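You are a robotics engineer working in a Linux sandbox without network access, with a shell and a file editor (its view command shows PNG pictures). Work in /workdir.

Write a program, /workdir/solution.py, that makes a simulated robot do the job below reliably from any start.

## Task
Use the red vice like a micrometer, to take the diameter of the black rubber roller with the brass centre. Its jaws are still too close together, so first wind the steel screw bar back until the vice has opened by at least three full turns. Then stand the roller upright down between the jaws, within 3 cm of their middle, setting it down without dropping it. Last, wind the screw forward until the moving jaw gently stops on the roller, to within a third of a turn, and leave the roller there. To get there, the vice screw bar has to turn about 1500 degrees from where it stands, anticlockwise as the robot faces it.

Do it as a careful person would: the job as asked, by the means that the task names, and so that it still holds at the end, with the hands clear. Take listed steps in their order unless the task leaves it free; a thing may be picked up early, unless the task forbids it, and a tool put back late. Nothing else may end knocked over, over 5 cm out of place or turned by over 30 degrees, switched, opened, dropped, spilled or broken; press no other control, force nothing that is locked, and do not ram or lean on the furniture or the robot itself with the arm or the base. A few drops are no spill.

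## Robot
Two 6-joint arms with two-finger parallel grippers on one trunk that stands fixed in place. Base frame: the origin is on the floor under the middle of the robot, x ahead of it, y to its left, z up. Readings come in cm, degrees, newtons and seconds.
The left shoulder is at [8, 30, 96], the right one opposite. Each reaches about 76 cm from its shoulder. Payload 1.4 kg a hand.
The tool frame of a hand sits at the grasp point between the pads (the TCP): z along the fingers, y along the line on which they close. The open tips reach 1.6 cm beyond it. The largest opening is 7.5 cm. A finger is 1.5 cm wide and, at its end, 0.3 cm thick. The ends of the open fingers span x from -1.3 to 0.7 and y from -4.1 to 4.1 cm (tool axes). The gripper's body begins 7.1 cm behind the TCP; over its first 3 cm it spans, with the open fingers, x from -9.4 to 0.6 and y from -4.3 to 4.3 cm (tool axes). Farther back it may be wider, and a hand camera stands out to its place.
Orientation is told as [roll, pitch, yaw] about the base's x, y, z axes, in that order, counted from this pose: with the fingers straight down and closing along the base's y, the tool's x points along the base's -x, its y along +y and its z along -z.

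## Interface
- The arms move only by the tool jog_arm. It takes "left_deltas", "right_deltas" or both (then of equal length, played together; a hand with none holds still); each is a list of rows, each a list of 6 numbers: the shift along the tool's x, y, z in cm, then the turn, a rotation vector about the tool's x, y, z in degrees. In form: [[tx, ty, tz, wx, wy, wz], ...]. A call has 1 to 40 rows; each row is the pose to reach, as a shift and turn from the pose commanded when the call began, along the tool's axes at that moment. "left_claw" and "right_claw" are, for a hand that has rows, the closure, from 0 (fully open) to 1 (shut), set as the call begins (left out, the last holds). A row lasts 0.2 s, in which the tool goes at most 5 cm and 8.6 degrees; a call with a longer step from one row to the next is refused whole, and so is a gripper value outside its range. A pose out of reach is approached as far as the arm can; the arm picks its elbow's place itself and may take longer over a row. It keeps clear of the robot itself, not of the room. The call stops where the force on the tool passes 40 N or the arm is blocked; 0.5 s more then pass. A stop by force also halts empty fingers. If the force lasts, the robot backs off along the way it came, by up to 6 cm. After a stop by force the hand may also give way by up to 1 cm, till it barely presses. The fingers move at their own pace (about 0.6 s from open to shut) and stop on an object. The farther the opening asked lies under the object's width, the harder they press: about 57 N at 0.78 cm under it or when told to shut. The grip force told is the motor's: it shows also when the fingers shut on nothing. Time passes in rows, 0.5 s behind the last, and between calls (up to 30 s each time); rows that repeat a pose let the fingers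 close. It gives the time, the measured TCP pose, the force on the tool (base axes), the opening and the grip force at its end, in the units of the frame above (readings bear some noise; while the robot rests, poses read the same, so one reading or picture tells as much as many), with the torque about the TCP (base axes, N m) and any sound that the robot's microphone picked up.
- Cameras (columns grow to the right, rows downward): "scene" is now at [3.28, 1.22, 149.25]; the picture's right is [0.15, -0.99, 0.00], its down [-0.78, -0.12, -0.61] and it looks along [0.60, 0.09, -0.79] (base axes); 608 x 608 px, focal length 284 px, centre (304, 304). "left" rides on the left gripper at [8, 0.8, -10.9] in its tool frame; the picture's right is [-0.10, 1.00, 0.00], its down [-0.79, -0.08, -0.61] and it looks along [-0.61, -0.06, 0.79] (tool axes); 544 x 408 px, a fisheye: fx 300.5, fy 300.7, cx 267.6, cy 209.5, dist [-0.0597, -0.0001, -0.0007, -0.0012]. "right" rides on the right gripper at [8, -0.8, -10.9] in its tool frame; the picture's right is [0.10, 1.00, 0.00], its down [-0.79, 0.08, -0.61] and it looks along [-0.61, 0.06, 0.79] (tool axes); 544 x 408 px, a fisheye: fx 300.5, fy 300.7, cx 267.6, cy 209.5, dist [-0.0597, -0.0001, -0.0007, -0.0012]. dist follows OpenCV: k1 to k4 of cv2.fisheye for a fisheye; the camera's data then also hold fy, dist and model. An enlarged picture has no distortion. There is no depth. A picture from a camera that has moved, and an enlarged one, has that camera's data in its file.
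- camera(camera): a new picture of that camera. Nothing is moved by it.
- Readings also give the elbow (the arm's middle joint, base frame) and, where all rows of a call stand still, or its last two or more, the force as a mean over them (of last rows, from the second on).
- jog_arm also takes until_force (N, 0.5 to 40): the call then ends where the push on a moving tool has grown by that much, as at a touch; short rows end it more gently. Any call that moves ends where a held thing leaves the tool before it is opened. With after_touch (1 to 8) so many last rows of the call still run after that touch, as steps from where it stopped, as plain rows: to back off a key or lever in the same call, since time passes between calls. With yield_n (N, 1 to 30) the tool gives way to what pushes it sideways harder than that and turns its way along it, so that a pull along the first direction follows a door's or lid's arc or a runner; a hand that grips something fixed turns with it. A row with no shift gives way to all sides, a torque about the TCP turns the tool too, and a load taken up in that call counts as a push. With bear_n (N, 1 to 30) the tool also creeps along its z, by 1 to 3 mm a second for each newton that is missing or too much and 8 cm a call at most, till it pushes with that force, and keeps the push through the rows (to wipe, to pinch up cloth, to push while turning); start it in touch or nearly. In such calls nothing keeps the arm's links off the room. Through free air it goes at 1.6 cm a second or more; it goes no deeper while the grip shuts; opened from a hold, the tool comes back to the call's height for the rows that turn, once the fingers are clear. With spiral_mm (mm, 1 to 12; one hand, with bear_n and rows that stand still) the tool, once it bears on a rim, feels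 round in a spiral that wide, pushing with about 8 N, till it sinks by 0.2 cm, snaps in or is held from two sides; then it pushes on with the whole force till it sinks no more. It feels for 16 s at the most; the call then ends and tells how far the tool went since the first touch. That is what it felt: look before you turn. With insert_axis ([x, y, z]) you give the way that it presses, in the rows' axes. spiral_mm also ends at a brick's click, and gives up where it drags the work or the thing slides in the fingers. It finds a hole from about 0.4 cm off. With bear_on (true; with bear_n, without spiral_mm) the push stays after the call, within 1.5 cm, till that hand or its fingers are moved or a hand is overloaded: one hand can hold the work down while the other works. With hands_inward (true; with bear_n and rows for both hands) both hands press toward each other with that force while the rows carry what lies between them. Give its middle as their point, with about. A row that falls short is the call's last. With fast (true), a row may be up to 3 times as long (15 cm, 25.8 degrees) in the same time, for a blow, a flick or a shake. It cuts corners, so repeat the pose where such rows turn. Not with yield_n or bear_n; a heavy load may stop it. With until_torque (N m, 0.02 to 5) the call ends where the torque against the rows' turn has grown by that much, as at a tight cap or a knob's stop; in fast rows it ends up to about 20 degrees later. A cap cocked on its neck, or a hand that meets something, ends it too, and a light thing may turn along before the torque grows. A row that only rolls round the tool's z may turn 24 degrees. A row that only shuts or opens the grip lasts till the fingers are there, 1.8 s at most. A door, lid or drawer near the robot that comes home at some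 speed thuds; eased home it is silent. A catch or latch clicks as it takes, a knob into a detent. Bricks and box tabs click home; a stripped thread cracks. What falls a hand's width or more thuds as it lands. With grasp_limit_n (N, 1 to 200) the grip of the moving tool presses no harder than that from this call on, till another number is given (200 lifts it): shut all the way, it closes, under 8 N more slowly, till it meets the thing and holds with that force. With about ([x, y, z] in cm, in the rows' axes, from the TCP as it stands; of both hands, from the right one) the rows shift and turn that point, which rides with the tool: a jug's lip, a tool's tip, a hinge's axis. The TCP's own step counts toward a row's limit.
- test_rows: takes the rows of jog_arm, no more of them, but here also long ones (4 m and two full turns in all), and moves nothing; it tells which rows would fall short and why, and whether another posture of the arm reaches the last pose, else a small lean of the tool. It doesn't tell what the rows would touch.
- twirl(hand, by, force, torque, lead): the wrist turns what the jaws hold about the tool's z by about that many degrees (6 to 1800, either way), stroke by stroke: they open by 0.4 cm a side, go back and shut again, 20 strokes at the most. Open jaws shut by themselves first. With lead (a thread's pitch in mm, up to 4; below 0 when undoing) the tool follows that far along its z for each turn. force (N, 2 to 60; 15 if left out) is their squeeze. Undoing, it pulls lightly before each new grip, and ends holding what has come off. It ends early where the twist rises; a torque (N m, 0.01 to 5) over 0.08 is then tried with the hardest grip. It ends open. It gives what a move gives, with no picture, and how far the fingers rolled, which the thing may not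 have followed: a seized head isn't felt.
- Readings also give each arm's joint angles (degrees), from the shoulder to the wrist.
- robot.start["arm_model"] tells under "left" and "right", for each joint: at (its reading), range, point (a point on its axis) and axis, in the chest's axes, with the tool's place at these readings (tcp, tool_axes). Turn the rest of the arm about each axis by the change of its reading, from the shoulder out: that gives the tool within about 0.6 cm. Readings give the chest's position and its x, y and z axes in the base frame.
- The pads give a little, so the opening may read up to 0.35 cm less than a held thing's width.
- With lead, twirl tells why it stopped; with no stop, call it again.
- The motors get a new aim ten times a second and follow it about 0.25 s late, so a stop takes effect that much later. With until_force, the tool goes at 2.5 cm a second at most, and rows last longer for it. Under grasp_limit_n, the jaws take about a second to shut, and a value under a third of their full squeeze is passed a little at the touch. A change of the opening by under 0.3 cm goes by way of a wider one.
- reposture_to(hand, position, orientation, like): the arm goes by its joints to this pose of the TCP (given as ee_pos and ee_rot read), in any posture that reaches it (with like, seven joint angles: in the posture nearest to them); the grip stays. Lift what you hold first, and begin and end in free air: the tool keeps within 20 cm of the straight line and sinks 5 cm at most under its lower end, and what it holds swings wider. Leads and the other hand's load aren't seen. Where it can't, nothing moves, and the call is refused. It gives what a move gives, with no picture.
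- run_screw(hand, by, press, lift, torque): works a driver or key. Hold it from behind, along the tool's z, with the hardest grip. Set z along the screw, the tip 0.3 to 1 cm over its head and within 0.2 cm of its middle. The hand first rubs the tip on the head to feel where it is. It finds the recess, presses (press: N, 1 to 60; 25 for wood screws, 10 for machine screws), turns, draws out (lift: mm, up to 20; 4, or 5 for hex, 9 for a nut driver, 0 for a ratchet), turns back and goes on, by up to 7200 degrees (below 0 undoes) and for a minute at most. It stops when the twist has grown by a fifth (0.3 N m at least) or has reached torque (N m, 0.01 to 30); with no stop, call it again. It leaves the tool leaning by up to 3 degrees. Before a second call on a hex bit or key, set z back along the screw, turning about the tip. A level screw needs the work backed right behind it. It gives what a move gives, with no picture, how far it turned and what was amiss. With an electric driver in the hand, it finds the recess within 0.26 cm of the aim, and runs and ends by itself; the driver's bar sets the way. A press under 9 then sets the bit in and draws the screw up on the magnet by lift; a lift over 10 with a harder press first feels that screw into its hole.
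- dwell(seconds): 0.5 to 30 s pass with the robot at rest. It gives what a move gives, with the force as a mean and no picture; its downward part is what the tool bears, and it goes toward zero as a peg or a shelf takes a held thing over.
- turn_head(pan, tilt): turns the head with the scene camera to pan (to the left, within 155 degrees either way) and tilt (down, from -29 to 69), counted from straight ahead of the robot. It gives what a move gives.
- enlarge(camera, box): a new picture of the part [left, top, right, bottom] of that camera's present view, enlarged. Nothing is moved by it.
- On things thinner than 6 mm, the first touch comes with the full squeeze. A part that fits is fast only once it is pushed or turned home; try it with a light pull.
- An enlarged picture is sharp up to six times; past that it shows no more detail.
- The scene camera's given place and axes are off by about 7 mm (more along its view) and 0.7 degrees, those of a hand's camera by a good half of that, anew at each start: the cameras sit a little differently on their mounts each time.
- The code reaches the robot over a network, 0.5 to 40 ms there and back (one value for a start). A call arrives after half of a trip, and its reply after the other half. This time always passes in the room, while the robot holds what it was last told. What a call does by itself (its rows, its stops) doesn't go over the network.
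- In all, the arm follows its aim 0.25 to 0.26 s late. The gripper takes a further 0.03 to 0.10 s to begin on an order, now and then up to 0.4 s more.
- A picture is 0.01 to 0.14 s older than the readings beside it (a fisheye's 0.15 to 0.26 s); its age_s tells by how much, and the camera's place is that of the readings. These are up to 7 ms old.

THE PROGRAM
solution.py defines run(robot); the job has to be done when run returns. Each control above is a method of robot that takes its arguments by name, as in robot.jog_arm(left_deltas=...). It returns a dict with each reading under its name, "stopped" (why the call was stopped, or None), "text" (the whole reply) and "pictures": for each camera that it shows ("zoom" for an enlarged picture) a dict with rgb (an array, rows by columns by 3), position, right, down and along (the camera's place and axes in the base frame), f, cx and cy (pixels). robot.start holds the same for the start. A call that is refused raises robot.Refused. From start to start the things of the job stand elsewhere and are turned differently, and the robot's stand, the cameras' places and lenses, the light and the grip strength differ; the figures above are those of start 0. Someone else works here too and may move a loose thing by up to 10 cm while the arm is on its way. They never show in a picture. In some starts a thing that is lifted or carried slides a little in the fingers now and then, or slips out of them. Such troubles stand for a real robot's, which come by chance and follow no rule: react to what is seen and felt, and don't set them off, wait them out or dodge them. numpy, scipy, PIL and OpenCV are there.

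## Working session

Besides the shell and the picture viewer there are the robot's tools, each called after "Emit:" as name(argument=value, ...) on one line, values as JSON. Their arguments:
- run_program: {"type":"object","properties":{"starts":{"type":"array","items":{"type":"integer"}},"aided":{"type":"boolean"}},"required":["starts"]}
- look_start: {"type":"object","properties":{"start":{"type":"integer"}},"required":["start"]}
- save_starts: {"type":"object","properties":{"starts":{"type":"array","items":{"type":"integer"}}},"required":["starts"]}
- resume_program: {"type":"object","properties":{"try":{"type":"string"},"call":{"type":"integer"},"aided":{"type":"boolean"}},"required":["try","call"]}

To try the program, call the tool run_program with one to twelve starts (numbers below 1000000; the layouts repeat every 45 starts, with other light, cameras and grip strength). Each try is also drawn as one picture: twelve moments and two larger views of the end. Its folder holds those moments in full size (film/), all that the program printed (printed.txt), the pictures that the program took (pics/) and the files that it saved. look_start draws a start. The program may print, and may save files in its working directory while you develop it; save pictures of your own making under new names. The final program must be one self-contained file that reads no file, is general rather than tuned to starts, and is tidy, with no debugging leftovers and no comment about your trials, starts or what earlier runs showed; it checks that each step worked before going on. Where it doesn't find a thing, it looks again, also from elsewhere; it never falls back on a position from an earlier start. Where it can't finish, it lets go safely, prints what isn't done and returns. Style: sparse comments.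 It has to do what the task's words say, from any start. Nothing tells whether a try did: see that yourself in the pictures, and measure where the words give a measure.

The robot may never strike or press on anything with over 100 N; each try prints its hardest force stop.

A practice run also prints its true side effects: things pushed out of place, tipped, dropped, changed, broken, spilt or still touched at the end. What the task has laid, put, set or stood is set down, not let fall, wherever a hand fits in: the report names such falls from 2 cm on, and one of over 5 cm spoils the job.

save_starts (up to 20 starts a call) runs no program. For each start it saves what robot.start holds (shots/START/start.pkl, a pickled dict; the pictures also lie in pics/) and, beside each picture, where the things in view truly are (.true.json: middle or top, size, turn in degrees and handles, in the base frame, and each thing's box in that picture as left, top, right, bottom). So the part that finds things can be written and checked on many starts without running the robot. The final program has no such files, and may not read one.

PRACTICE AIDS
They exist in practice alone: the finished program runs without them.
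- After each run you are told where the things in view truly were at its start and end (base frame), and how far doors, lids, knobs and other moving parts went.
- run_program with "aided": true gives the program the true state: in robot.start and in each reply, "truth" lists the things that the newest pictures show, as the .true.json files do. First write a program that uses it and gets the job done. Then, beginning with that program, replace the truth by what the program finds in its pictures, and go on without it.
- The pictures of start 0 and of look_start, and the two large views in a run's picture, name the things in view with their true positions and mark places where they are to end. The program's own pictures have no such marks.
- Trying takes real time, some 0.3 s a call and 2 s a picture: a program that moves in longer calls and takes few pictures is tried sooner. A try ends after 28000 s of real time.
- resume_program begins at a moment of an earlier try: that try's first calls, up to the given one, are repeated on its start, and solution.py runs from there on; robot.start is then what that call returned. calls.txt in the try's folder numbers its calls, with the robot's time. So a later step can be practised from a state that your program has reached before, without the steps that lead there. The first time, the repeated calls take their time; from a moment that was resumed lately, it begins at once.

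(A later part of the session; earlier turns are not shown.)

```bash
cd /workdir && ls && cat mk.sh && wc -l src/* && cat src/a_head.py src/b_vision.py
```

```text
__pycache__
dd.py
dv.py
dv2.py
ed.py
kin.py
lib0.py
m1.py
m2.py
m3.py
m4.py
m5.py
misses.py
mk.sh
pics
runs
sheet.py
shots
sol_018.py
solution.py
src
src_bak14
start0
summ.py
t1.py
t10.py
t11.py
t12.py
t13.py
t14.py
t15.py
t16.py
t17.py
t18.py
t19.py
t2.py
t20.py
t21.py
t22.py
t23.py
t24.py
t25.py
t26.py
t3.py
t4.py
t5.py
t6.py
t7.py
t8.py
t9.py
tab.py
v
vfit.py
cd /workdir; cat src/a_head.py src/b_vision.py src/c_arm.py src/d_*.py src/e_job.py src/x_dev.py "$@" > solution.py; python -m py_compile solution.py
  199 src/a_head.py
  329 src/b_vision.py
  223 src/c_arm.py
  114 src/d_crank.py
   48 src/d_grasp.py
  359 src/e_job.py
   36 src/x_dev.py
 1308 total
"""Gauge the rubber roller in the red vice: wind open, stand the roller in, wind gently shut.

Lengths are in cm, angles in degrees. The vice's frame has its origin on the screw's axis in the
face of the fixed jaw, x along the screw away from the bar, and z up.
"""
import itertools
from collections import namedtuple

import cv2
import numpy as np
from scipy.ndimage import map_coordinates, minimum_filter
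from scipy.spatial.transform import Rotation

X, Y, Z = np.eye(3)
FINGERS_DOWN = np.diag([-1.0, 1.0, -1.0])

PITCH = 0.6
SHUT_GAP = 0.2
BENCH = -4.6
SLIDE_TOP = 1.6
JAW_TOP = 7.6
BAR_OUT = 7.35
BAR_REACH = 8.2
ROLLER_RADIUS = 2.6
ROLLER_HEIGHT = 7.8
FULL_OPENING = 7.5
CARRY_HEIGHT = 16.5
FORBIDDEN = 1e4


class Trouble(Exception):
    """A step that cannot be finished."""


# ---------------------------------------------------------------- geometry

def turned(R, vectors):
    return np.einsum("...ij,...j->...i", R, vectors)


class Pose(namedtuple("Pose", "p R")):
    """A place and its axes, or an array of them."""

    def place(self, points):
        return turned(self.R, points) + self.p

    def local(self, points):
        return (np.asarray(points, float) - self.p) @ self.R

    def shifted(self, by):
        return Pose(self.p + by, self.R)

    def carry(self, inner):
        return Pose(self.place(inner.p), self.R @ inner.R)

    def inverse(self):
        return Pose(-self.p @ self.R, self.R.T)


def rotation(vector):
    return Rotation.from_rotvec(np.array(vector, float), degrees=True).as_matrix()


def turn_vector(matrix):
    return Rotation.from_matrix(matrix).as_rotvec(degrees=True)


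def attitude(yaw, dip, roll=0.0):
    """Tool axes for fingers that point along yaw, dip below the level."""
    about = np.multiply.outer
    return rotation(about(yaw, Z)) @ rotation(about(dip - 90, Y)) @ FINGERS_DOWN @ rotation(about(roll, Z))


def unit(v):
    return v / (np.linalg.norm(v, axis=-1, keepdims=True) + 1e-12)


def bearing(v):
    return float(np.degrees(np.arctan2(v[1], v[0])))


def angle_between(a, b):
    return float(np.degrees(np.arccos(np.clip(unit(a) @ unit(b), -1, 1))))


def wrap(angle, period=360.0):
    return (angle + period / 2) % period - period / 2


def circle(radius, count):
    t = np.arange(count) * 2 * np.pi / count
    return radius * np.stack([np.cos(t), np.sin(t)], 1)


def line(start, end, step=3.0, turn=6.0):
    """Poses after start up to end, no farther apart than step and turn."""
    spin = turn_vector(start.R.T @ end.R)
    n = int(np.ceil(max(np.linalg.norm(end.p - start.p) / step, np.linalg.norm(spin) / turn, 1)))
    return [Pose(start.p + (end.p - start.p) * k / n, start.R @ rotation(spin * k / n))
            for k in range(1, n + 1)]


class Prism:
    """A convex profile drawn out along one axis."""

    def __init__(self, profile, axis, low, high, red=False, moves=False):
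        profile = np.array(profile, float)
        self.red, self.moves = red, moves
        self.corners = V = np.vstack([np.insert(profile, axis, end, axis=1) for end in (low, high)])
        n = len(profile)
        normals = unit(np.vstack([np.cross(np.roll(V[:n], -1, 0) - V[:n], V[n] - V[0]),
                                  V[0] - V[n], V[n] - V[0]]))
        on_face = np.vstack([V[:n], V[0], V[n]])
        self.normals = normals * np.sign(((on_face - V.mean(0)) * normals).sum(1))[:, None]
        self.levels = (self.normals * on_face).sum(1)
        self.edges = [(V[a], V[b]) for i in range(n)
                      for a, b in ((i, (i + 1) % n), (n + i, n + (i + 1) % n), (i, n + i))]

    def distance(self, points, gap=0.0):
        return ((points + X * gap * self.moves) @ self.normals.T - self.levels).max(-1)

    def hit(self, origin, rays, gap):
        slope = rays @ self.normals.T
        slope[np.abs(slope) < 1e-9] = 1e-9
        t = (self.levels - self.normals @ (origin + X * gap * self.moves)) / slope
        enter = np.where(slope < 0, t, -np.inf).max(1)
        leave = np.where(slope > 0, t, np.inf).min(1)
        return np.where((enter < leave) & (enter > 0), enter, np.inf)


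def block(x0, x1, y0, y1, z0, z1, **kind):
    return Prism([(x0, z0), (x1, z0), (x1, z1), (x0, z1)], 1, y0, y1, **kind)


def room(spheres, pose, things, gap=0.0):
    """The least distance between the things and balls that are carried at the pose."""
    centres = pose.p[..., None, :] + spheres[:, :3] @ np.swapaxes(pose.R, -1, -2)
    return np.min([(thing.distance(centres, gap) - spheres[:, 3]).min(-1) for thing in things], 0)


def shortage(have, wanted, least):
    """A cost that grows as a margin shrinks from what is wanted, and forbids one under the least."""
    return 30 * (np.maximum(wanted - have, 0) / (wanted - least)) ** 2 + FORBIDDEN * (have < least)


def along_edges(edges, spacing):
    points, tangents = [], []
    for a, b in edges:
        n = max(1, int(np.linalg.norm(b - a) / spacing))
        points.append(a + np.outer((np.arange(n) + 0.5) / n, b - a))
        tangents.append(np.tile(unit(b - a), (n, 1)))
    return np.vstack(points), np.vstack(tangents)


def rounded_foot():
    centres = [(10.03, 6.6), (0.91, 6.6), (0.91, -6.6), (10.03, -6.6)]
    arc = circle(1.76, 12)
    return [np.add(c, arc[(3 * k + i) % 12]) for k, c in enumerate(centres) for i in range(4)]


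# Back to front, then the slide.
VICE = [
    Prism(rounded_foot(), 2, BENCH, -3.42, red=True),
    block(0.97, 11.12, -3.89, 3.89, -3.42, 2.0, red=True),
    Prism([(0.97, 2.0), (4.13, 2.0), (3.62, JAW_TOP), (0.97, JAW_TOP)], 1, -3.89, 3.89, red=True),
    block(0.9, 2.48, -7, 7, 4.95, JAW_TOP, red=True),
    block(0, 0.9, -7, 7, 5.3, JAW_TOP + 0.02),
    block(-0.73, 0, -7, 7, 5.3, JAW_TOP + 0.02, moves=True),
    block(-2.31, -0.73, -7, 7, 4.95, JAW_TOP, red=True, moves=True),
    Prism([(-5.44, -1.72), (-0.77, -1.72), (-0.77, JAW_TOP), (-3.02, JAW_TOP), (-5.44, 2.09)],
          1, -3.54, 3.54, red=True, moves=True),
    Prism(circle(1.45, 12), 0, -8.3, -5.44, moves=True),
    block(-0.77, 10.0, -2.14, 2.14, -1.9, SLIDE_TOP, moves=True),
]
TABLE = block(-1.0, 90, -150, 150, BENCH - 4, BENCH)
CLUTTER = [block(-1.0, 90, 22, 150, BENCH, BENCH + 9), block(-1.0, 90, -150, -26, BENCH, BENCH + 9)]
BAR_SWEEP = Prism(circle(BAR_REACH, 16), 0, -BAR_OUT - 0.6, -BAR_OUT + 0.6, moves=True)
LEVEL_BAR = block(-BAR_OUT - 0.7, -BAR_OUT + 0.7, -BAR_REACH, BAR_REACH, -1.2, 1.2, moves=True)
ROBOT_PLATE = block(-8, 16.5, -43, 43, 80, 89.5)
ROLLER = np.vstack([np.insert(circle(ROLLER_RADIUS - chamfer, 28), 2, z, axis=1) for chamfer, z in
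                    ((0.35, 0), (0, 0.35), (0, ROLLER_HEIGHT - 0.45), (0.35, ROLLER_HEIGHT - 0.1))])


def bar_direction(angle):
    """In the vice's frame; the angle grows anticlockwise as one faces the screw."""
    return np.array([0.0, -np.cos(np.radians(angle)), np.sin(np.radians(angle))])


def bar_bearing(point):
    return float(np.degrees(np.arctan2(point[2], -point[1])))


def gap_at(screw):
    """The gap between the jaws; the screw's angle counts from the shut vice, where the bar lies level."""
    return SHUT_GAP + screw * PITCH / 360


def screw_at(gap):
    return (gap - SHUT_GAP) * 360 / PITCH


# ---------------------------------------------------------------- pictures

class View:
    """A picture with its camera, and the maps in which edges are sought."""

    def __init__(self, picture, shift=0.0):
        self.rgb = np.asarray(picture["rgb"])
        self.eye = np.asarray(picture["position"], float) + shift
        self.axes = np.array([picture[k] for k in ("right", "down", "along")], float)
        self.f = np.array([picture["f"], picture.get("fy", picture["f"])], float)
        self.centre = np.array([picture["cx"], picture["cy"]], float)
        self.dist = picture["dist"] if picture.get("model") == "fisheye" else None
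        self.size = np.array(self.rgb.shape[1::-1])
        self.smooth = cv2.GaussianBlur(self.rgb.astype(np.float32), (0, 0), 0.8)
        self.value = self.smooth.max(2)
        self.chroma = self.smooth[..., 0] - self.smooth[..., 1:].max(2)
        self.redness = self.chroma / (self.smooth[..., 0] + 15)
        self.hidden = np.zeros(self.value.shape, np.uint8)
        if self.dist is not None:
            rows, cols = np.indices(self.value.shape)
            self.hidden[np.hypot(cols - self.centre[0], rows - self.centre[1]) > 0.92 * self.f[0]] = 1

    def _bend(self, t):
        return 1 + sum(k * t ** (2 * i + 2) for i, k in enumerate(self.dist))

    def project(self, points):
        c = (np.asarray(points, float) - self.eye) @ self.axes.T
        if self.dist is None:
            return self.centre + self.f * c[..., :2] / np.maximum(c[..., 2:], 1e-3)
        r = np.linalg.norm(c[..., :2], axis=-1, keepdims=True) + 1e-9
        t = np.minimum(np.arctan2(r, c[..., 2:]), 1.5)
        return self.centre + self.f * c[..., :2] / r * t * self._bend(t)

    def ray(self, pixel):
        xy = (np.asarray(pixel, float) - self.centre) / self.f
        if self.dist is None:
            return unit(np.append(xy, 1) @ self.axes)
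        t = r = np.linalg.norm(xy) + 1e-9
        for _ in range(8):
            t = r / self._bend(t)
        return unit(np.append(xy / r * np.sin(t), np.cos(t)) @ self.axes)

    def scale_at(self, point):
        """Pixels to the centimetre."""
        depth = np.linalg.norm(point - self.eye) if self.dist is not None else (point - self.eye) @ self.axes[2]
        return self.f[0] / max(depth, 5.0)

    def sample(self, image, pixels, order=1, outside=np.nan):
        return map_coordinates(image, [pixels[..., 1] - 0.5, pixels[..., 0] - 0.5], order=order, cval=outside)

    def shows(self, pixels):
        return self.sample(self.hidden, pixels, 0, 1) == 0

    def paint(self, mask, corners, value=1):
        """Fill in the outline of a convex body."""
        a, b = np.triu_indices(len(corners), 1) if self.dist is not None and len(corners) < 20 else (0, 0)
        points = np.vstack([corners, *(corners[a] * k + corners[b] * (1 - k) for k in (0.25, 0.5, 0.75))])
        pixels = np.clip(self.project(points) - 0.5, -3000, 3000)
        cv2.fillConvexPoly(mask, cv2.convexHull(np.round(pixels * 8).astype(np.int32)), value, shift=3)
        return mask

    def hide(self, corners, margin=3):
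        mask = self.paint(np.zeros_like(self.hidden), corners)
        self.hidden |= cv2.dilate(mask, np.ones((2 * margin + 1,) * 2, np.uint8))

    def red_step(self, pixels):
        red = self.sample(self.redness, pixels)
        return self.sample(self.chroma, pixels), (red[:, :-12] > 0.33) & (red[:, 12:] < 0.3)

    def dark_step(self, pixels):
        value, red = self.sample(self.value, pixels), self.sample(self.redness, pixels)
        inner, outer = value[:, :-12], value[:, 12:]
        return -value, (inner < 115) & (red[:, :-12] < 0.25) & (outer > 1.3 * inner + 10)


def find_edges(view, cue, pixels, normals, reach):
    """For each outline point, how far along its normal the picture's edge lies."""
    steps = np.arange(-reach - 3, reach + 3.01, 0.5)
    probes = pixels[:, None] + normals[:, None] * steps[None, :, None]
    level, plausible = cue(probes)
    shown = view.shows(probes)
    drop, steps = np.nan_to_num(level[:, 5:-7] - level[:, 7:-5]), steps[6:-6]
    peak = (drop >= np.roll(drop, 1, 1)) & (drop >= np.roll(drop, -1, 1)) & (drop > 3)
    peak &= plausible & shown[:, :-12] & shown[:, 12:]
    peak[:, [0, -1]] = False
    merit = np.where(peak, np.sqrt(np.abs(drop)) * np.exp(-(steps / reach) ** 2), 0)
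    rows, best = np.arange(len(pixels)), np.clip(merit.argmax(1), 1, len(steps) - 2)
    a, b, c = (drop[rows, best + k] for k in (-1, 0, 1))
    offset = steps[best] + 0.5 * np.clip(0.5 * (a - c) / np.minimum(a - 2 * b + c, -1e-6), -1, 1)
    return offset, merit[rows, best] > 0, shown[:, reach * 2] & shown[:, reach * 2 + 12]


Fit = namedtuple("Fit", "x share count doubt")


def fit_outline(view, cue, outline, spread, scale, reach, start=None):
    """Adjust parameters (zero give or take spread) until a model's outline lies on the picture's edges.

    outline(x) gives a function from parameters to points, and the outline's tangents and outward normals.
    """
    spread = np.asarray(spread, float)
    x = np.zeros(len(spread)) if start is None else np.array(start, float)
    nothing = Fit(x, 0.0, 0, spread)
    for window in [*np.geomspace(max(reach * scale, 4), 3, 10), 3, 3]:
        window = int(round(window))
        points, tangents, outward = outline(x)
        here = points(x)
        if len(here) < 8:
            return nothing
        pixels = view.project(here)
        normals = unit(view.project(here + 0.05 * tangents) - pixels)[:, ::-1] * [-1, 1]
        normals *= np.sign(((view.project(here + 0.05 * outward) - pixels) * normals).sum(1))[:, None]
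        offset, found, shown = find_edges(view, cue, pixels, normals, window)
        if found.sum() < 8:
            return nothing
        J = np.stack([((view.project(points(x + 0.01 * e)) - pixels) * normals).sum(1) / 0.01
                      for e in np.eye(len(x))], 1)[found]
        step = np.zeros(len(x))
        for _ in range(6):
            weight = 1 / (1 + ((offset[found] - J @ step) / (0.3 * window)) ** 2) / (0.7 * window) ** 2
            information = (J.T * weight) @ J + np.diag(spread ** -2.0)
            step = np.linalg.solve(information, (J.T * weight) @ offset[found] - x / spread ** 2)
        x = x + step
    good = int((found & (np.abs(offset) < max(1.3, 0.09 * scale))).sum())
    return Fit(x, good / max(shown.sum(), 1), good, np.sqrt(np.diag(np.linalg.inv(information))))


def nudged(pose, x, pivot=(0, 0, 0)):
    """The pose moved by x[:3] and turned by x[3:6] about pivot, all in its own axes."""
    spin = rotation(x[3:6])
    return pose.carry(Pose(x[:3] + pivot - spin @ pivot, spin))


# ---------------------------------------------------------------- the vice in pictures

VICE_EDGES = [along_edges(part.edges, 0.5) for part in VICE]
VICE_POINTS, VICE_TANGENTS = (np.vstack(column) for column in zip(*VICE_EDGES))
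VICE_MOVES = np.concatenate([np.full(len(e[0]), part.moves) for part, e in zip(VICE, VICE_EDGES)])


def first_hit(eye, targets, gap):
    """Distance to the vice along the rays to the targets, and whether it is red there."""
    parts = VICE + [TABLE]
    hits = np.array([part.hit(eye, unit(targets - eye), gap) for part in parts])
    depth = hits.min(0)
    return depth, np.array([part.red for part in parts])[hits.argmin(0)] & np.isfinite(depth)


def red_mask(view, pose, gap):
    mask = np.zeros_like(view.hidden)
    for part in VICE[:-1]:
        view.paint(mask, pose.place(part.corners - X * gap * part.moves), int(part.red))
    return mask > 0


def fit_vice(view, guess, gap, shift, tilt, slack):
    """The vice's pose and gap near a guess, with the fit; shift, tilt and slack say how near."""
    pivot = np.array([-gap / 2, 0, 3.0])

    def outline(x):
        pose, opening = nudged(guess, x, pivot), gap + x[6]
        eye, points = pose.local(view.eye), VICE_POINTS - np.outer(VICE_MOVES, X * opening)
        side = unit(np.cross(VICE_TANGENTS, points - eye))
        (d0, r0), (d1, r1), (_, r2), (_, r3) = (first_hit(eye, points + side * s, opening)
                                                for s in (0.01, -0.01, 0.25, -0.25))
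        keep = (np.maximum(d0, d1) > np.linalg.norm(points - eye, axis=1) - 0.15)
        keep &= (r0 != r1) & (r0 == r2) & (r1 == r3)
        outward = side * np.where(r0, -1, 1)[:, None]
        return (lambda y: nudged(guess, y, pivot).place(VICE_POINTS[keep] - np.outer(VICE_MOVES[keep], X * (gap + y[6]))),
                VICE_TANGENTS[keep] @ pose.R.T, outward[keep] @ pose.R.T)

    spread = [shift] * 3 + [tilt] * 3 + [slack]
    scale = view.scale_at(guess.place(pivot))
    starts = [np.zeros(3)] + [sign * shift * axis for axis in (Y, Z, X) for sign in (1, -1)]
    best = None
    for start in starts:
        fit = fit_outline(view, view.red_step, outline, spread, scale, min(shift + 0.5, 2.5), np.r_[start, 0, 0, 0, 0])
        if best is None or fit.share * fit.count > best.share * best.count:
            best = fit
        if best.share > (0.7 if shift > 1 else 0.56) and best.count > 50:
            break
    return nudged(guess, best.x, pivot), gap + best.x[6], best


def red_blobs(view, join):
    """Masks of the picture's red patches, the largest first."""
    red = (view.redness > 0.33).astype(np.uint8)
    count, labels = cv2.connectedComponents(cv2.dilate(red, np.ones((join, join), np.uint8)))
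    areas = np.bincount(labels[red > 0], minlength=count)
    return [(labels == k) & (red > 0) for k in np.argsort(-areas)[:6] if k and areas[k] > 150]


def blob_centre(mask):
    return np.argwhere(mask).mean(0)[::-1] + 0.5


def match_vice(view, blob):
    """Rough poses and gaps of a level vice that would fill this red patch, the likeliest first."""
    centre, area = blob_centre(blob), blob.sum()
    ray = view.ray(centre)
    matches = []
    for yaw, gap in itertools.product(bearing(ray) + np.arange(-100, 101, 10), (2.5, 5.0, 7.5)):
        pose = Pose(view.eye + ray * 15 * view.f[0] / np.sqrt(area), rotation(Z * yaw))
        for _ in range(3):
            mask = red_mask(view, pose, gap)
            if not mask.any():
                break
            far = np.linalg.norm(pose.p - view.eye)
            moved = pose.p + (ray - view.ray(blob_centre(mask))) * far
            pose = Pose(view.eye + (moved - view.eye) * np.sqrt(mask.sum() / area), pose.R)
        mask = red_mask(view, pose, gap)
        matches.append(((mask & blob).sum() / (mask | blob).sum(), pose, gap))
    return sorted(matches, key=lambda match: -match[0])


def bar_angle(view, vice, gap):
    """The direction of the screw bar (modulo 180), and how clearly it stands out."""
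    angles = np.arange(0, 360, 2.0)
    radii, across = np.arange(2.0, 7.0, 0.2), np.arange(-0.7, 0.71, 0.07)
    hub, eye = -X * (gap + BAR_OUT), vice.local(view.eye)
    grey = view.smooth.mean(2)
    strength = []
    for angle in angles:
        axis = bar_direction(angle)
        side = unit(np.cross(axis, hub - eye))
        points = hub + radii[:, None, None] * axis + across[None, :, None] * side
        pixels = view.project(vice.place(points))
        shown = view.shows(pixels).all(1)
        if shown.sum() < 8:
            strength.append(np.nan)
            continue
        slope = np.diff(view.sample(grey, pixels[shown]), axis=1)
        strength.append(np.sqrt(np.abs(np.median(slope, 0))).mean() ** 2)
    both = np.reshape(strength, (2, -1))
    score = np.sqrt(np.nan_to_num(np.where(np.isnan(both), both[::-1] / 2, both)).prod(0))
    best = score.argmax()
    off = wrap(angles[:90] - angles[best], 180)
    near = np.abs(off) <= 8
    weight = np.maximum(score[near] - 0.6 * score[best], 0) + 1e-9
    return angles[best] + off[near] @ weight / weight.sum(), score[best] / (score[np.abs(off) > 16].max() + 1e-6)


# ---------------------------------------------------------------- roller and fingers in pictures

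def fit_roller(view, guess, spread, reach, vice, gap):
    """The roller's pose (origin in its foot) near a guess, with the fit; the vice may hide a part."""
    pivot = Z * ROLLER_HEIGHT / 2

    def outline(x):
        pose = nudged(guess, np.append(x, 0), pivot)
        eye = pose.local(view.eye)
        sight = unit(pivot - eye)
        first = unit(np.cross(sight, [0.3, 0.5, 0.8]))
        flat = (ROLLER - eye) @ np.array([first, np.cross(sight, first)]).T / ((ROLLER - eye) @ sight)[:, None]
        hull = ROLLER[cv2.convexHull((1000 * flat).astype(np.float32), returnPoints=False)[:, 0]]
        points, tangents = along_edges(zip(hull, np.roll(hull, -1, 0)), 0.4)
        side = unit(np.cross(tangents, points - eye))
        side *= np.sign(((points - pivot) * side).sum(1))[:, None]
        depth = np.min([first_hit(vice.local(view.eye), vice.local(pose.place(points + s * side)), gap)[0]
                        for s in (0.3, -0.3)], 0)
        keep = depth > np.linalg.norm(points - eye, axis=1) - 1.5
        return (lambda y: nudged(guess, np.append(y, 0), pivot).place(points[keep]),
                tangents[keep] @ pose.R.T, side[keep] @ pose.R.T)

    fit = fit_outline(view, view.dark_step, outline, spread, view.scale_at(guess.place(pivot)), reach)
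    return nudged(guess, np.append(fit.x, 0), pivot), fit


def dark_blobs(view):
    """Masks of the dark, colourless patches that are thick enough to be the roller."""
    usual = np.percentile(view.value[view.hidden == 0], 70)
    dark = ((view.value < 0.5 * usual) & (view.redness < 0.25) & (view.hidden == 0)).astype(np.uint8)
    dark = cv2.morphologyEx(dark, cv2.MORPH_OPEN, np.ones((7, 7), np.uint8))
    count, labels, stats, _ = cv2.connectedComponentsWithStats(dark)
    return [labels == k for k in range(1, count) if stats[k, cv2.CC_STAT_AREA] > 200]


def shows_brass(view, roller):
    ring = np.vstack([np.insert(circle(r, 16), 2, ROLLER_HEIGHT, axis=1) for r in (0.5, 0.7, 0.9)])
    pixels = view.project(roller.place(ring))
    red, green, blue = (view.sample(view.smooth[..., k], pixels) for k in range(3))
    return np.mean((red > 1.3 * blue + 8) & (green > 1.15 * blue + 5)) > 0.2


def standing_roller(view, vice, gap):
    """Where in the vice's frame the roller stands, on the bench or between the jaws; or None."""
    eye, found = vice.local(view.eye), []
    for blob in dark_blobs(view):
        ray = view.ray(blob_centre(blob)) @ vice.R
        for floor, above in itertools.product((BENCH, SLIDE_TOP), (4.0, 5.5, 7.0)):
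            centre = eye + ray * (floor + above - eye[2]) / min(ray[2], -0.05)
            area = blob.sum() / view.scale_at(vice.place(centre)) ** 2
            nearest, farthest, aside = (0, 50, 35) if floor == BENCH else (-gap, 0, 6)
            if nearest < centre[0] < farthest and abs(centre[1]) < aside and 10 < area < 110:
                guess = vice.carry(Pose(centre - Z * above, np.eye(3)))
                pose, fit = fit_roller(view, guess, [1.5, 1.5, 0.1, 1, 1], 1.2, vice, gap)
                if fit.share > 0.4: log("  roller?", vice.local(pose.p), round(fit.share, 2), fit.count, shows_brass(view, pose), round(area))
                too_far_for_brass = view.scale_at(pose.p) < 8 and fit.share > 0.9
                if fit.share > 0.55 and fit.count > 20 and (too_far_for_brass or shows_brass(view, pose)):
                    found.append((fit.share * fit.count, vice.inverse().carry(pose)))
    return max(found, key=lambda pair: pair[0])[1] if found else None


def finger_bodies(opening):
    """Corners of the two fingers and the gripper's body, in the tool's frame."""
    h = opening / 2
    finger = np.array([(0.65, h, 1.6), (-0.5, h, 1.6), (0.65, h + 0.3, 1.6), (-0.5, h + 0.3, 1.6),
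                       (0.4, h + 1.3, -2.6), (-1.6, h, -7), (-1.6, h + 2.8, -6.2), (-6.5, h, -5), (-6.5, h, -7)])
    body = np.array(list(itertools.product((-9.4, 0.6), (-5, 5), (-10, -7))))
    return [finger, finger * [1, -1, 1], body]


def fit_fingers(view, tool, opening):
    """How far the hand's camera sits from its stated place (tool axes), judged by the fingertips."""
    h = opening / 2
    inner = np.array([(0.6, h, 1.6), (-0.5, h, 1.6), (-2.0, h, 0.1)])
    outer = np.array([(0.65, h + 0.27, 1.6), (0.5, h + 0.97, -1.5)])
    points, tangents = along_edges([(inner[0], inner[1]), (inner[1], inner[2]), (outer[0], outer[1])], 0.15)
    outward = np.where(points[:, 1:2] > h + 0.1, Y, -Y)
    points, tangents, outward = (np.vstack([a, a * [1, -1, 1]]) for a in (points, tangents, outward))

    def outline(_):
        return lambda y: tool.place(points - y), tangents @ tool.R.T, outward @ tool.R.T

    starts = [np.array([x, y, 0.0]) for x in (0, 0.7, -0.7) for y in (0, 0.5, -0.5)]
    return max((fit_outline(view, view.dark_step, outline, [0.5] * 3, view.scale_at(tool.p), 0.7, start)
                for start in starts), key=lambda fit: fit.share)
```

```bash
cd /workdir && cat src/c_arm.py src/d_crank.py src/d_grasp.py
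```

```text
# ---------------------------------------------------------------- arms

SHOULDER_HEIGHT, SHOULDER_AHEAD, UPPER_ARM, FOREARM, ELBOW_BEND = 96.0, 2.0, 26.4, 25.23, 13.8
WRIST_LINK, HAND_LENGTH, HAND_OFFSET = 7.39, 16.65, 4.36
CAMERA_PLACE, CAMERA_AXIS = np.array([8.0, 0.0, -10.9]), unit(np.array([-0.61, 0.0, 0.79]))
JOINT_LOW = np.array([-140, -85, 34, -88, -88, -118])
JOINT_HIGH = np.array([140, 118, 175, 88, 88, 118])
EASY_ELBOW = 44  # A straighter arm is unsteady, and its force reading is unsound.
JOINT_STIFFNESS = np.array([8000, 8000, 8000, 1000, 1000, 1000])  # N cm per radian


def hand_spheres(opening):
    """Centres (tool frame) and radii of balls that fill the fingers, and of those that fill the rest."""
    h = opening / 2
    finger = [(0.45, 0.15, 1.4, 0.25), (-0.4, 0.15, 1.4, 0.25), (0.35, 0.25, 0.4, 0.3), (-1.4, 0.2, 0.4, 0.3),
              (0.25, 0.35, -0.7, 0.4), (-2.4, 0.3, -0.7, 0.4), (0.1, 0.5, -1.9, 0.5), (-3.4, 0.4, -2, 0.5),
              (-0.1, 0.7, -3.3, 0.7), (-0.5, 1, -5, 1), (-5, 0.6, -4.5, 1)]
    fingers = [(x, s * (h + y), z, r) for x, y, z, r in finger for s in (1, -1)]
    rest = [(x, y, -8.3, 1.5) for x in (-0.9, -7.9) for y in (-3.8, 0, 3.8)]
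    rest += [(-4.4, 0, -12, 3.0), (-4.4, 0, -16.6, 3.2), (8.7, 0.9, -12, 1.7), (8.7, -0.9, -12, 1.7)]
    rest += [(x, 0, -12.2, 0.9) for x in (0, 2, 4, 6)]
    return np.array(fingers), np.array(rest)


class Arm:
    def __init__(self, robot, side):
        self.robot, self.side = robot, side
        self.sign = 1 if side == "left" else -1
        self.base = np.array([6.0, 30.0 * self.sign, SHOULDER_HEIGHT])
        self.camera_shift, self.camera_share = np.zeros(3), 0.0
        self.vice, self.drift, self.twist = None, np.zeros(3), np.eye(3)
        self.sag = Pose(np.zeros(3), np.eye(3))
        self.read(robot.start)
        self.aim, self.parked = self.pose, False

    def read(self, reply):
        def get(name):
            return np.array(reply[f"{self.side}_{name}"], float)

        R = Rotation.from_euler("xyz", get("ee_rot"), degrees=True).as_matrix() @ FINGERS_DOWN
        self.pose = Pose(get("ee_pos"), R)
        self.force, self.opening = get("contact_force"), float(get("gripper_width"))
        return reply

    def joints(self, p, R):
        """Joint angles for tool poses (arrays of them too); the elbow's is below its range when out of reach."""
        x, z = R[..., 0], R[..., 2]
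        w = p - z * HAND_LENGTH - x * HAND_OFFSET - self.base
        swing = np.arctan2(w[..., 1], w[..., 0])
        out = np.stack([np.cos(swing), np.sin(swing), 0 * swing], -1)
        pitch = (np.arctan2((z * out).sum(-1), z[..., 2]) + 1) % (2 * np.pi) - 1
        side = np.arcsin(np.clip((z * np.cross(Z, out)).sum(-1), -1, 1))
        r = np.hypot(w[..., 0], w[..., 1]) - SHOULDER_AHEAD - WRIST_LINK * np.sin(pitch)
        h = w[..., 2] - WRIST_LINK * np.cos(pitch)
        c = (r * r + h * h - UPPER_ARM ** 2 - FOREARM ** 2) / (2 * UPPER_ARM * FOREARM)
        bend = np.arccos(np.clip(c, -1, 1)) - np.maximum(c - 1, 0) * 5
        lift = np.arctan2(r, h) - np.arctan2(FOREARM * np.sin(bend), UPPER_ARM + FOREARM * np.cos(bend))
        x0 = out * np.cos(pitch)[..., None] - Z * np.sin(pitch)[..., None]
        roll = np.arctan2((np.cross(z, x0) * x).sum(-1), (x0 * x).sum(-1))
        elbow = bend + np.radians(ELBOW_BEND)
        return np.degrees(np.stack([swing, lift, elbow, pitch - lift - elbow, side, roll], -1))

    def links(self, q):
        """Elbow, wrist and tool pose for joint angles (arrays of them too)."""
        swing, lift, elbow, pitch, side, roll = (np.radians(q[..., k:k + 1]) for k in range(6))
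        out = X * np.cos(swing) + Y * np.sin(swing)

        def slope(a):
            return out * np.sin(a) + Z * np.cos(a)

        at_elbow = self.base + out * SHOULDER_AHEAD + UPPER_ARM * slope(lift)
        at_wrist = at_elbow + FOREARM * slope(lift + elbow - np.radians(ELBOW_BEND))
        ahead, x0 = slope(lift + elbow + pitch), slope(lift + elbow + pitch + np.pi / 2)
        z = ahead * np.cos(side) + np.cross(Z, out) * np.sin(side)
        x = x0 * np.cos(roll) + np.cross(z, x0) * np.sin(roll)
        tcp = at_wrist + WRIST_LINK * ahead + HAND_LENGTH * z + HAND_OFFSET * x
        return at_elbow, at_wrist, Pose(tcp, np.stack([x, np.cross(z, x), z], -1))

    def give(self, q, point, force):
        """How far the joints' aims have to run ahead for a point of the tool to press with this force."""
        here = self.links(q)[2].place(point)
        levers = np.stack([self.links(q + 0.1 * e)[2].place(point) - here for e in np.eye(6)], -2) / np.radians(0.1)
        return np.degrees(levers @ force / JOINT_STIFFNESS)

    def pressing(self, pose, point, force):
        """The aim under which the soft arm stands at the pose while the point presses with the force."""
        q = np.clip(self.joints(*pose), JOINT_LOW, JOINT_HIGH)
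        free, loaded = (self.links(angles)[2] for angles in (q, q + self.give(q, point, force)))
        return pose.carry(free.inverse().carry(loaded))

    def slack(self, pose, point=None, force=None, first=0):
        """Degrees left to the nearest limit of the joints from first on."""
        q = self.joints(*pose)
        ahead = q if force is None else q + self.give(q, point, force)
        return np.minimum(np.minimum(q, ahead) - JOINT_LOW, JOINT_HIGH - np.maximum(q, ahead))[..., first:].min(-1)

    def over_plate(self, pose):
        """Room between the robot's own base plate and the hand and wrist."""
        wrist = self.links(self.joints(*pose))[1]
        return np.minimum(room(hand_spheres(0.0)[1], pose, [ROBOT_PLATE]), ROBOT_PLATE.distance(wrist) - 4.5)

    def inward(self, inner):
        """The level direction (vice frame) in which the arm folds."""
        swing = self.joints(*self.outer(inner))[..., 0]
        return -turned(rotation(np.multiply.outer(swing, Z)), X) @ self.vice.R

    def pulled_in(self, inner, way=None, up=np.inf):
        """A pose in the vice's frame, drawn back as far as the arm's length demands, up above its work."""
        way = self.inward(inner) if way is None else unit(way * [1, 1, 0])
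        for _ in range(int(min(2 + 1.5 * up, 40))):
            far = self.joints(*self.outer(inner))[..., 2:3] < min(JOINT_LOW[2] + 2.5 * up, EASY_ELBOW)
            if not far.any():
                break
            inner = inner.shifted(0.4 * way * far)
        return inner

    def lifted(self, inner, up):
        return self.pulled_in(inner.shifted(Z * up), -inner.R[:, 2], up)

    def raised(self, inner):
        return self.pulled_in(inner.shifted(Z * np.maximum(CARRY_HEIGHT - inner.p[..., 2:], 0)))

    def sweep(self, start, end):
        """Poses from start to end with every joint moving evenly."""
        a, b = self.joints(*start), self.joints(*end)
        n = int(np.abs(b - a).max() / 2) + 1
        fine = [Pose(*pose) for pose in zip(*self.links(a + np.outer(np.arange(1, n + 1) / n, b - a))[2])]
        poses = [start]
        for pose, following in zip(fine[:-1], fine[1:]):
            if len(line(poses[-1], following, 4.0, 7.5)) > 1:
                poses.append(pose)
        return poses[1:] + [end]

    def follow(self, poses, claw=None, **options):
        """Go through the poses; False if the arm stopped or fell short on the way."""
        rows = [row for start, end in zip([self.aim, *poses], poses) for row in line(start, end, 4.5, 8.0)]
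        for first in range(0, len(rows), 40):
            batch = rows[first:first + 40]
            call = {f"{self.side}_deltas": [[*map(float, self.aim.local(p)), *map(float, turn_vector(self.aim.R.T @ R))]
                                            for p, R in batch]}
            if claw is not None:
                call[f"{self.side}_claw"] = float(claw)
            reply = self.read(self.robot.jog_arm(**call, **options))
            dump(self, batch[-1], reply)
            if reply["stopped"] or any(key.startswith(f"{self.side} hand out of reach") for key in reply):
                self.aim = self.pose
                return False
            self.aim = batch[-1]
        return True

    def go(self, pose, step=3.0, **options):
        return self.follow(line(self.aim, pose, step), **options)

    def close_in(self, inner):
        """Go to a pose in the vice's frame and make up for sag and friction; False if it stays off."""
        goal = self.outer(inner)
        self.go(Pose(goal.p + self.sag.p, self.sag.R @ goal.R), step=1.5)
        for tolerance in (0.25, 0.25, 0.25, 0.4, 0.5, 0.6):
            miss, skew = goal.p - self.pose.p, turn_vector(goal.R @ self.pose.R.T)
            if np.linalg.norm(miss) < tolerance and np.linalg.norm(skew) < 6 * tolerance:
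                break
            self.sag = Pose(np.clip(self.sag.p + 0.7 * miss, -2.5, 2.5), rotation(0.6 * skew.clip(-4, 4)) @ self.sag.R)
            self.go(Pose(goal.p + self.sag.p, self.sag.R @ goal.R))
        log("  close_in", self.inner().p, "miss", inner.p - self.inner().p, "sag", self.sag.p, turn_vector(self.sag.R), self.force)
        return np.linalg.norm(goal.p - self.pose.p) < 0.8

    def grip(self, opening, **options):
        return self.follow([self.aim] * 5, claw=np.clip(1 - opening / FULL_OPENING, 0, 1), **options)

    def picture(self):
        """A picture of the hand's camera, with the fingers masked out."""
        self.read(self.robot.dwell(seconds=0.5))
        picture = self.robot.camera(camera=self.side)["pictures"][self.side]
        self.calibrate(picture)
        view = View(picture, self.pose.R @ self.camera_shift)
        for corners in finger_bodies(self.opening):
            view.hide(self.pose.place(corners))
        return view

    def calibrate(self, picture):
        if self.camera_share < 0.85 and self.opening > FULL_OPENING - 0.2:
            fit = fit_fingers(View(picture), self.pose, self.opening)
            if fit.share > max(self.camera_share, 0.5):
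                self.camera_shift, self.camera_share = fit.x - Z * 0.1, fit.share

    def rise(self):
        """Up into the free air above the vice."""
        start = self.inner(self.aim)
        poses = [start] + [self.lifted(start, up) for up in (1, 2, 3, 4) if start.p[2] + up < CARRY_HEIGHT]
        poses += map(self.pulled_in, line(poses[-1], self.raised(poses[-1]), 2.0))
        return self.follow([self.outer(pose) for pose in poses])

    def travel(self, inner):
        """Go to a pose in the vice's frame from above."""
        self.parked = False
        above = self.outer(self.raised(inner))
        if not self.follow(self.sweep(self.aim, above) + line(above, self.outer(inner))):
            raise Trouble(f"the {self.side} arm was stopped on its way")

    def park(self):
        if not self.parked:
            self.rise() if self.vice else self.go(self.aim.shifted(Z * 9))
            rest = Pose(np.array([20.0, 48.0 * self.sign, 104.0]), attitude(52 * self.sign, 60))
            self.parked = self.follow(self.sweep(self.aim, rest), claw=0)

    def outer(self, inner):
        """The pose to command for one in the vice's frame."""
        p, R = self.vice.carry(inner)
        return Pose(p + self.drift, self.twist @ R)

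    def inner(self, pose=None):
        p, R = pose or self.pose
        return self.vice.inverse().carry(Pose(p - self.drift, self.twist.T @ R))

    def vice_as_read(self):
        return self.pose.carry(self.inner().inverse())

    def settle_on(self, seen):
        """Take up the error of the readings, given the vice's pose as the hand's camera sees it."""
        p, R = self.vice.carry(seen.inverse().carry(self.pose))
        self.drift, self.twist = self.pose.p - p, self.pose.R @ R.T


# ---------------------------------------------------------------- pushing the bar round

CRANK_RADIUS, CRANK_DEPTH, BAR_RADIUS = 6.2, 1.5, 0.45
ENTRY_LAG, STAND_OFF, NODE = 30, 4.0, 15
TIP_CORNERS = np.array([(x, y, 1.6) for x in (0.65, -0.5) for y in (0.3, -0.3)])
TIP_EDGES = np.array([(x, y * s, 1.0) for x, y in ((0.06, -0.24), (1.0, -0.1)) for s in (1, -1)])
CRANK_GRID = np.stack(np.meshgrid(np.arange(-50, 51, 10), np.arange(-10, 51, 10), np.arange(-120, 121, 15),
                                  indexing="ij"), -1)


def tip_section(R, depth):
    """Where the edges of the shut fingers (tool frame) cross the bar's plane, passed by depth."""
    ahead, steepness = R[..., 0, :] @ TIP_CORNERS.T, np.maximum(R[..., 0, :] @ TIP_EDGES.T, 0.3)
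    return TIP_CORNERS - TIP_EDGES * ((ahead - ahead.mean(-1, keepdims=True) + depth) / steepness)[..., None]


def pushing_pose(R, angle, sense, gap):
    """The tool's pose (vice frame) with the fingers against a bar at this angle, and their point of touch."""
    push, section = bar_direction(angle + 90 * sense), tip_section(R, CRANK_DEPTH)
    weight = np.exp(turned(section, push @ R) / 0.3)[..., None]
    point = (weight * section).sum(-2) / weight.sum(-2)
    touch = bar_direction(angle) * CRANK_RADIUS - push * BAR_RADIUS - X * (gap + BAR_OUT)
    return Pose(touch - turned(R, point), R), point


class Crank:
    """A half turn of the bar from the angle first on, with the hand's yaw, dip and roll along it."""

    def __init__(self, arm, sense, first, course):
        self.arm, self.sense, self.first, self.course = arm, sense, first, np.array(course, float)
        self.efforts = [2.5] * 3

    def pose(self, angle, gap):
        nodes = np.arange(len(self.course)) * NODE - ENTRY_LAG
        R = attitude(*(np.interp(self.sense * (angle - self.first), nodes, column) for column in self.course.T))
        return pushing_pose(R, angle, self.sense, gap)

    def ahead(self, screw):
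        """How far along the half turn one end of the bar stands."""
        return (self.sense * (screw - self.first) + 15) % 180 - 15

    def entry(self, angle, gap, out):
        """The pose behind a bar at this angle, drawn out from the bar's plane."""
        return self.pose(angle - self.sense * ENTRY_LAG, gap)[0].shifted(-X * out)

    def return_slack(self, gap):
        """Degrees left to the joints' limits on the straight ways back to the beginning."""
        begin, *ends = (self.arm.outer(self.entry(self.first + self.sense * ahead, gap, STAND_OFF))
                        for ahead in (0, 90, 150, 180 + ENTRY_LAG - 10))
        poses = [pose for end in ends for pose in line(end, begin, 1.5, 20)]
        return self.arm.slack(Pose(*map(np.array, zip(*poses)))).min()

    def front(self, tool, gap, near):
        """The angle of a bar that lies against the fingers of this tool."""
        corners = tool.place(tip_section(tool.R, tool.place(TIP_CORNERS)[:, 0].mean() + gap + BAR_OUT))
        return near + self.sense * max(self.sense * wrap(bar_bearing(corner) - near)
                                       + np.degrees(BAR_RADIUS / np.hypot(*corner[1:])) for corner in corners)


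def crank_costs(arm, sense, angle, gaps):
    """For all attitudes, how badly they suit pushing the bar at this angle, and going in or out there."""
    R = attitude(*CRANK_GRID.reshape(-1, 3).T)
    fingers, rest = hand_spheres(0.0)
    push, edges = bar_direction(angle + 90 * sense), unit(TIP_EDGES) @ np.swapaxes(R, 1, 2)
    (near, point), (far, _) = (pushing_pose(R, angle, sense, gap) for gap in (min(gaps), max(gaps)))
    drawn_out = arm.outer(far.shifted(-X * STAND_OFF))
    slack = np.minimum(*(arm.slack(arm.outer(pose), point, 7 * arm.vice.R @ push) for pose in (near, far)))
    clearance = np.min([room(fingers, near, VICE[5:], min(gaps)) + 0.5,
                        room(rest, near, VICE[5:] + [TABLE, BAR_SWEEP], min(gaps)),
                        arm.over_plate(arm.outer(far)) - 0.5], 0)
    slope = np.degrees(np.arctan2(-edges @ push, edges[..., 0])).max(1)
    crowding = shortage(clearance, 2.2, 0.8) + shortage(edges[..., 0].min(1), 0.45, 0.2)
    sideways = np.abs(arm.joints(*arm.outer(far))[:, 4])
    pushing = (crowding + shortage(slack, 15, 3) + shortage(-slope, -10, -45) + shortage(-sideways, -45, -80)
               + 2 * (1 - R[..., 0] @ push) + 5 * (1 - R[:, 0, 2]))
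    to_jaw = unit(arm.vice.place([-max(gaps) - 2, 0, 2]) - drawn_out.place(CAMERA_PLACE))
    aside = np.degrees(np.arccos((to_jaw * turned(drawn_out.R, CAMERA_AXIS)).sum(1)))
    entering = (crowding + shortage(arm.slack(drawn_out), 12, 2) + shortage(arm.over_plate(drawn_out), 2.5, 1)
                + 0.3 * np.maximum(aside - 25, 0))
    return pushing.reshape(CRANK_GRID.shape[:3]), entering.reshape(CRANK_GRID.shape[:3])


def cheapest_course(costs):
    """Attitudes that change gently from node to node, given the cost of each at each node; with their sum."""
    totals = [costs[0]]
    for cost in costs[1:]:
        totals.append(cost + np.minimum(totals[-1], minimum_filter(totals[-1], 3, mode="nearest") + 0.5))
    cells = np.moveaxis(np.indices(CRANK_GRID.shape[:3]), 0, -1)
    path = [np.unravel_index(totals[-1].argmin(), totals[-1].shape)]
    for total in totals[-2::-1]:
        apart = np.abs(cells - path[-1]).max(-1)
        path.append(np.unravel_index((total + np.where(apart > 1, np.inf, 0.5 * apart)).argmin(), total.shape))
    return totals[-1].min(), [CRANK_GRID[cell] for cell in path[::-1]]


def plan_crank(arms, sense, gaps):
    """The arm, half circle and attitudes that push the bar most safely."""
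    plans = []
    for arm in arms:
        costs = {angle: crank_costs(arm, sense, angle, gaps) for angle in range(0, 360, NODE)}
        for first in costs:
            nodes = [(ahead, *costs[(first + sense * ahead) % 360]) for ahead in range(-ENTRY_LAG, 181, NODE)]
            cost, course = cheapest_course([pushing * (ahead >= 0) + entering * (ahead < 0 or ahead == 180)
                                            for ahead, pushing, entering in nodes])
            if cost < FORBIDDEN:
                crank = Crank(arm, sense, first, course)
                plans.append((cost + shortage(crank.return_slack(max(gaps)), 10, 2), crank))
    cost, crank = min(plans, key=lambda plan: plan[0], default=(FORBIDDEN, None))
    if cost >= FORBIDDEN:
        raise Trouble("neither hand can get at the screw bar")
    log("crank", crank.arm.side, sense, crank.first, round(cost), round(crank.return_slack(max(gaps))), crank.course.astype(int).tolist())
    return crank


# ---------------------------------------------------------------- holding the roller

RELEASE_OPENING = 6.8
# Dip of the fingers, how far below the roller's top they hold it, and how far short of its axis.
HOLDS = np.array(list(itertools.product(np.arange(15, 56, 2.5), (0.7, 1.1, 1.6, 2.2), (0.0, 0.5, 1.0))))

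Move = namedtuple("Move", "cost arm hold pick_yaw place_yaw target")


def holding_pose(foot, yaw, hold):
    dip, below, short = np.asarray(hold).T
    ahead = turned(rotation(np.multiply.outer(yaw, Z)), X)
    p = foot + np.multiply.outer(ROLLER_HEIGHT - below, Z) - ahead * np.asarray(short)[..., None]
    return Pose(p, attitude(yaw, dip))


def hold_costs(arm, foot, gap, opening):
    """For every hold on a roller that stands at foot, the cost of the best yaw and that yaw."""
    yaws = bearing(foot - arm.vice.local(arm.base)) + np.arange(-70, 71, 5)
    pose = holding_pose(foot, np.repeat(yaws, len(HOLDS)), np.tile(HOLDS, (len(yaws), 1)))
    slack, sideways = arm.slack(arm.outer(pose)), arm.joints(*arm.outer(pose))[:, 4]
    cost = 0.5 * shortage(slack, 12, 0) + FORBIDDEN * (slack < -30) + 0.002 * sideways ** 2
    fingers, rest = hand_spheres(opening)
    things = VICE + CLUTTER + [TABLE, LEVEL_BAR]
    able = cost < FORBIDDEN
    if able.any():
        low = Pose(pose.p[able], pose.R[able])
        high = arm.raised(low)
        way_up = [Pose(low.p + (high.p - low.p) * part, low.R) for part in (0, 0.2, 0.4, 0.6, 0.8)]
        cost[able] += (shortage(room(fingers, low, things, gap), 1.2, 0.1)
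                       + shortage(np.min([room(rest, at, things, gap) for at in way_up], 0), 2.0, 0.0)
                       + 0.5 * shortage(arm.slack(arm.outer(high), first=3), 18, 4))
    cost = cost.reshape(len(yaws), -1)
    return cost.min(0), yaws[cost.argmin(0)]


def plan_move(arms, foot, target, gap):
    """The best way to take the roller from foot to target with one hold."""
    moves = []
    for arm in arms:
        pick, pick_yaw = hold_costs(arm, foot, gap, FULL_OPENING)
        place, place_yaw = hold_costs(arm, target, gap, RELEASE_OPENING)
        cost = pick + place + 8 * (2.2 - HOLDS[:, 1]) ** 2 + 6 * HOLDS[:, 2] ** 2
        k = cost.argmin()
        moves.append(Move(cost[k], arm, HOLDS[k], pick_yaw[k], place_yaw[k], target))
    return min(moves, key=lambda move: move.cost)
```

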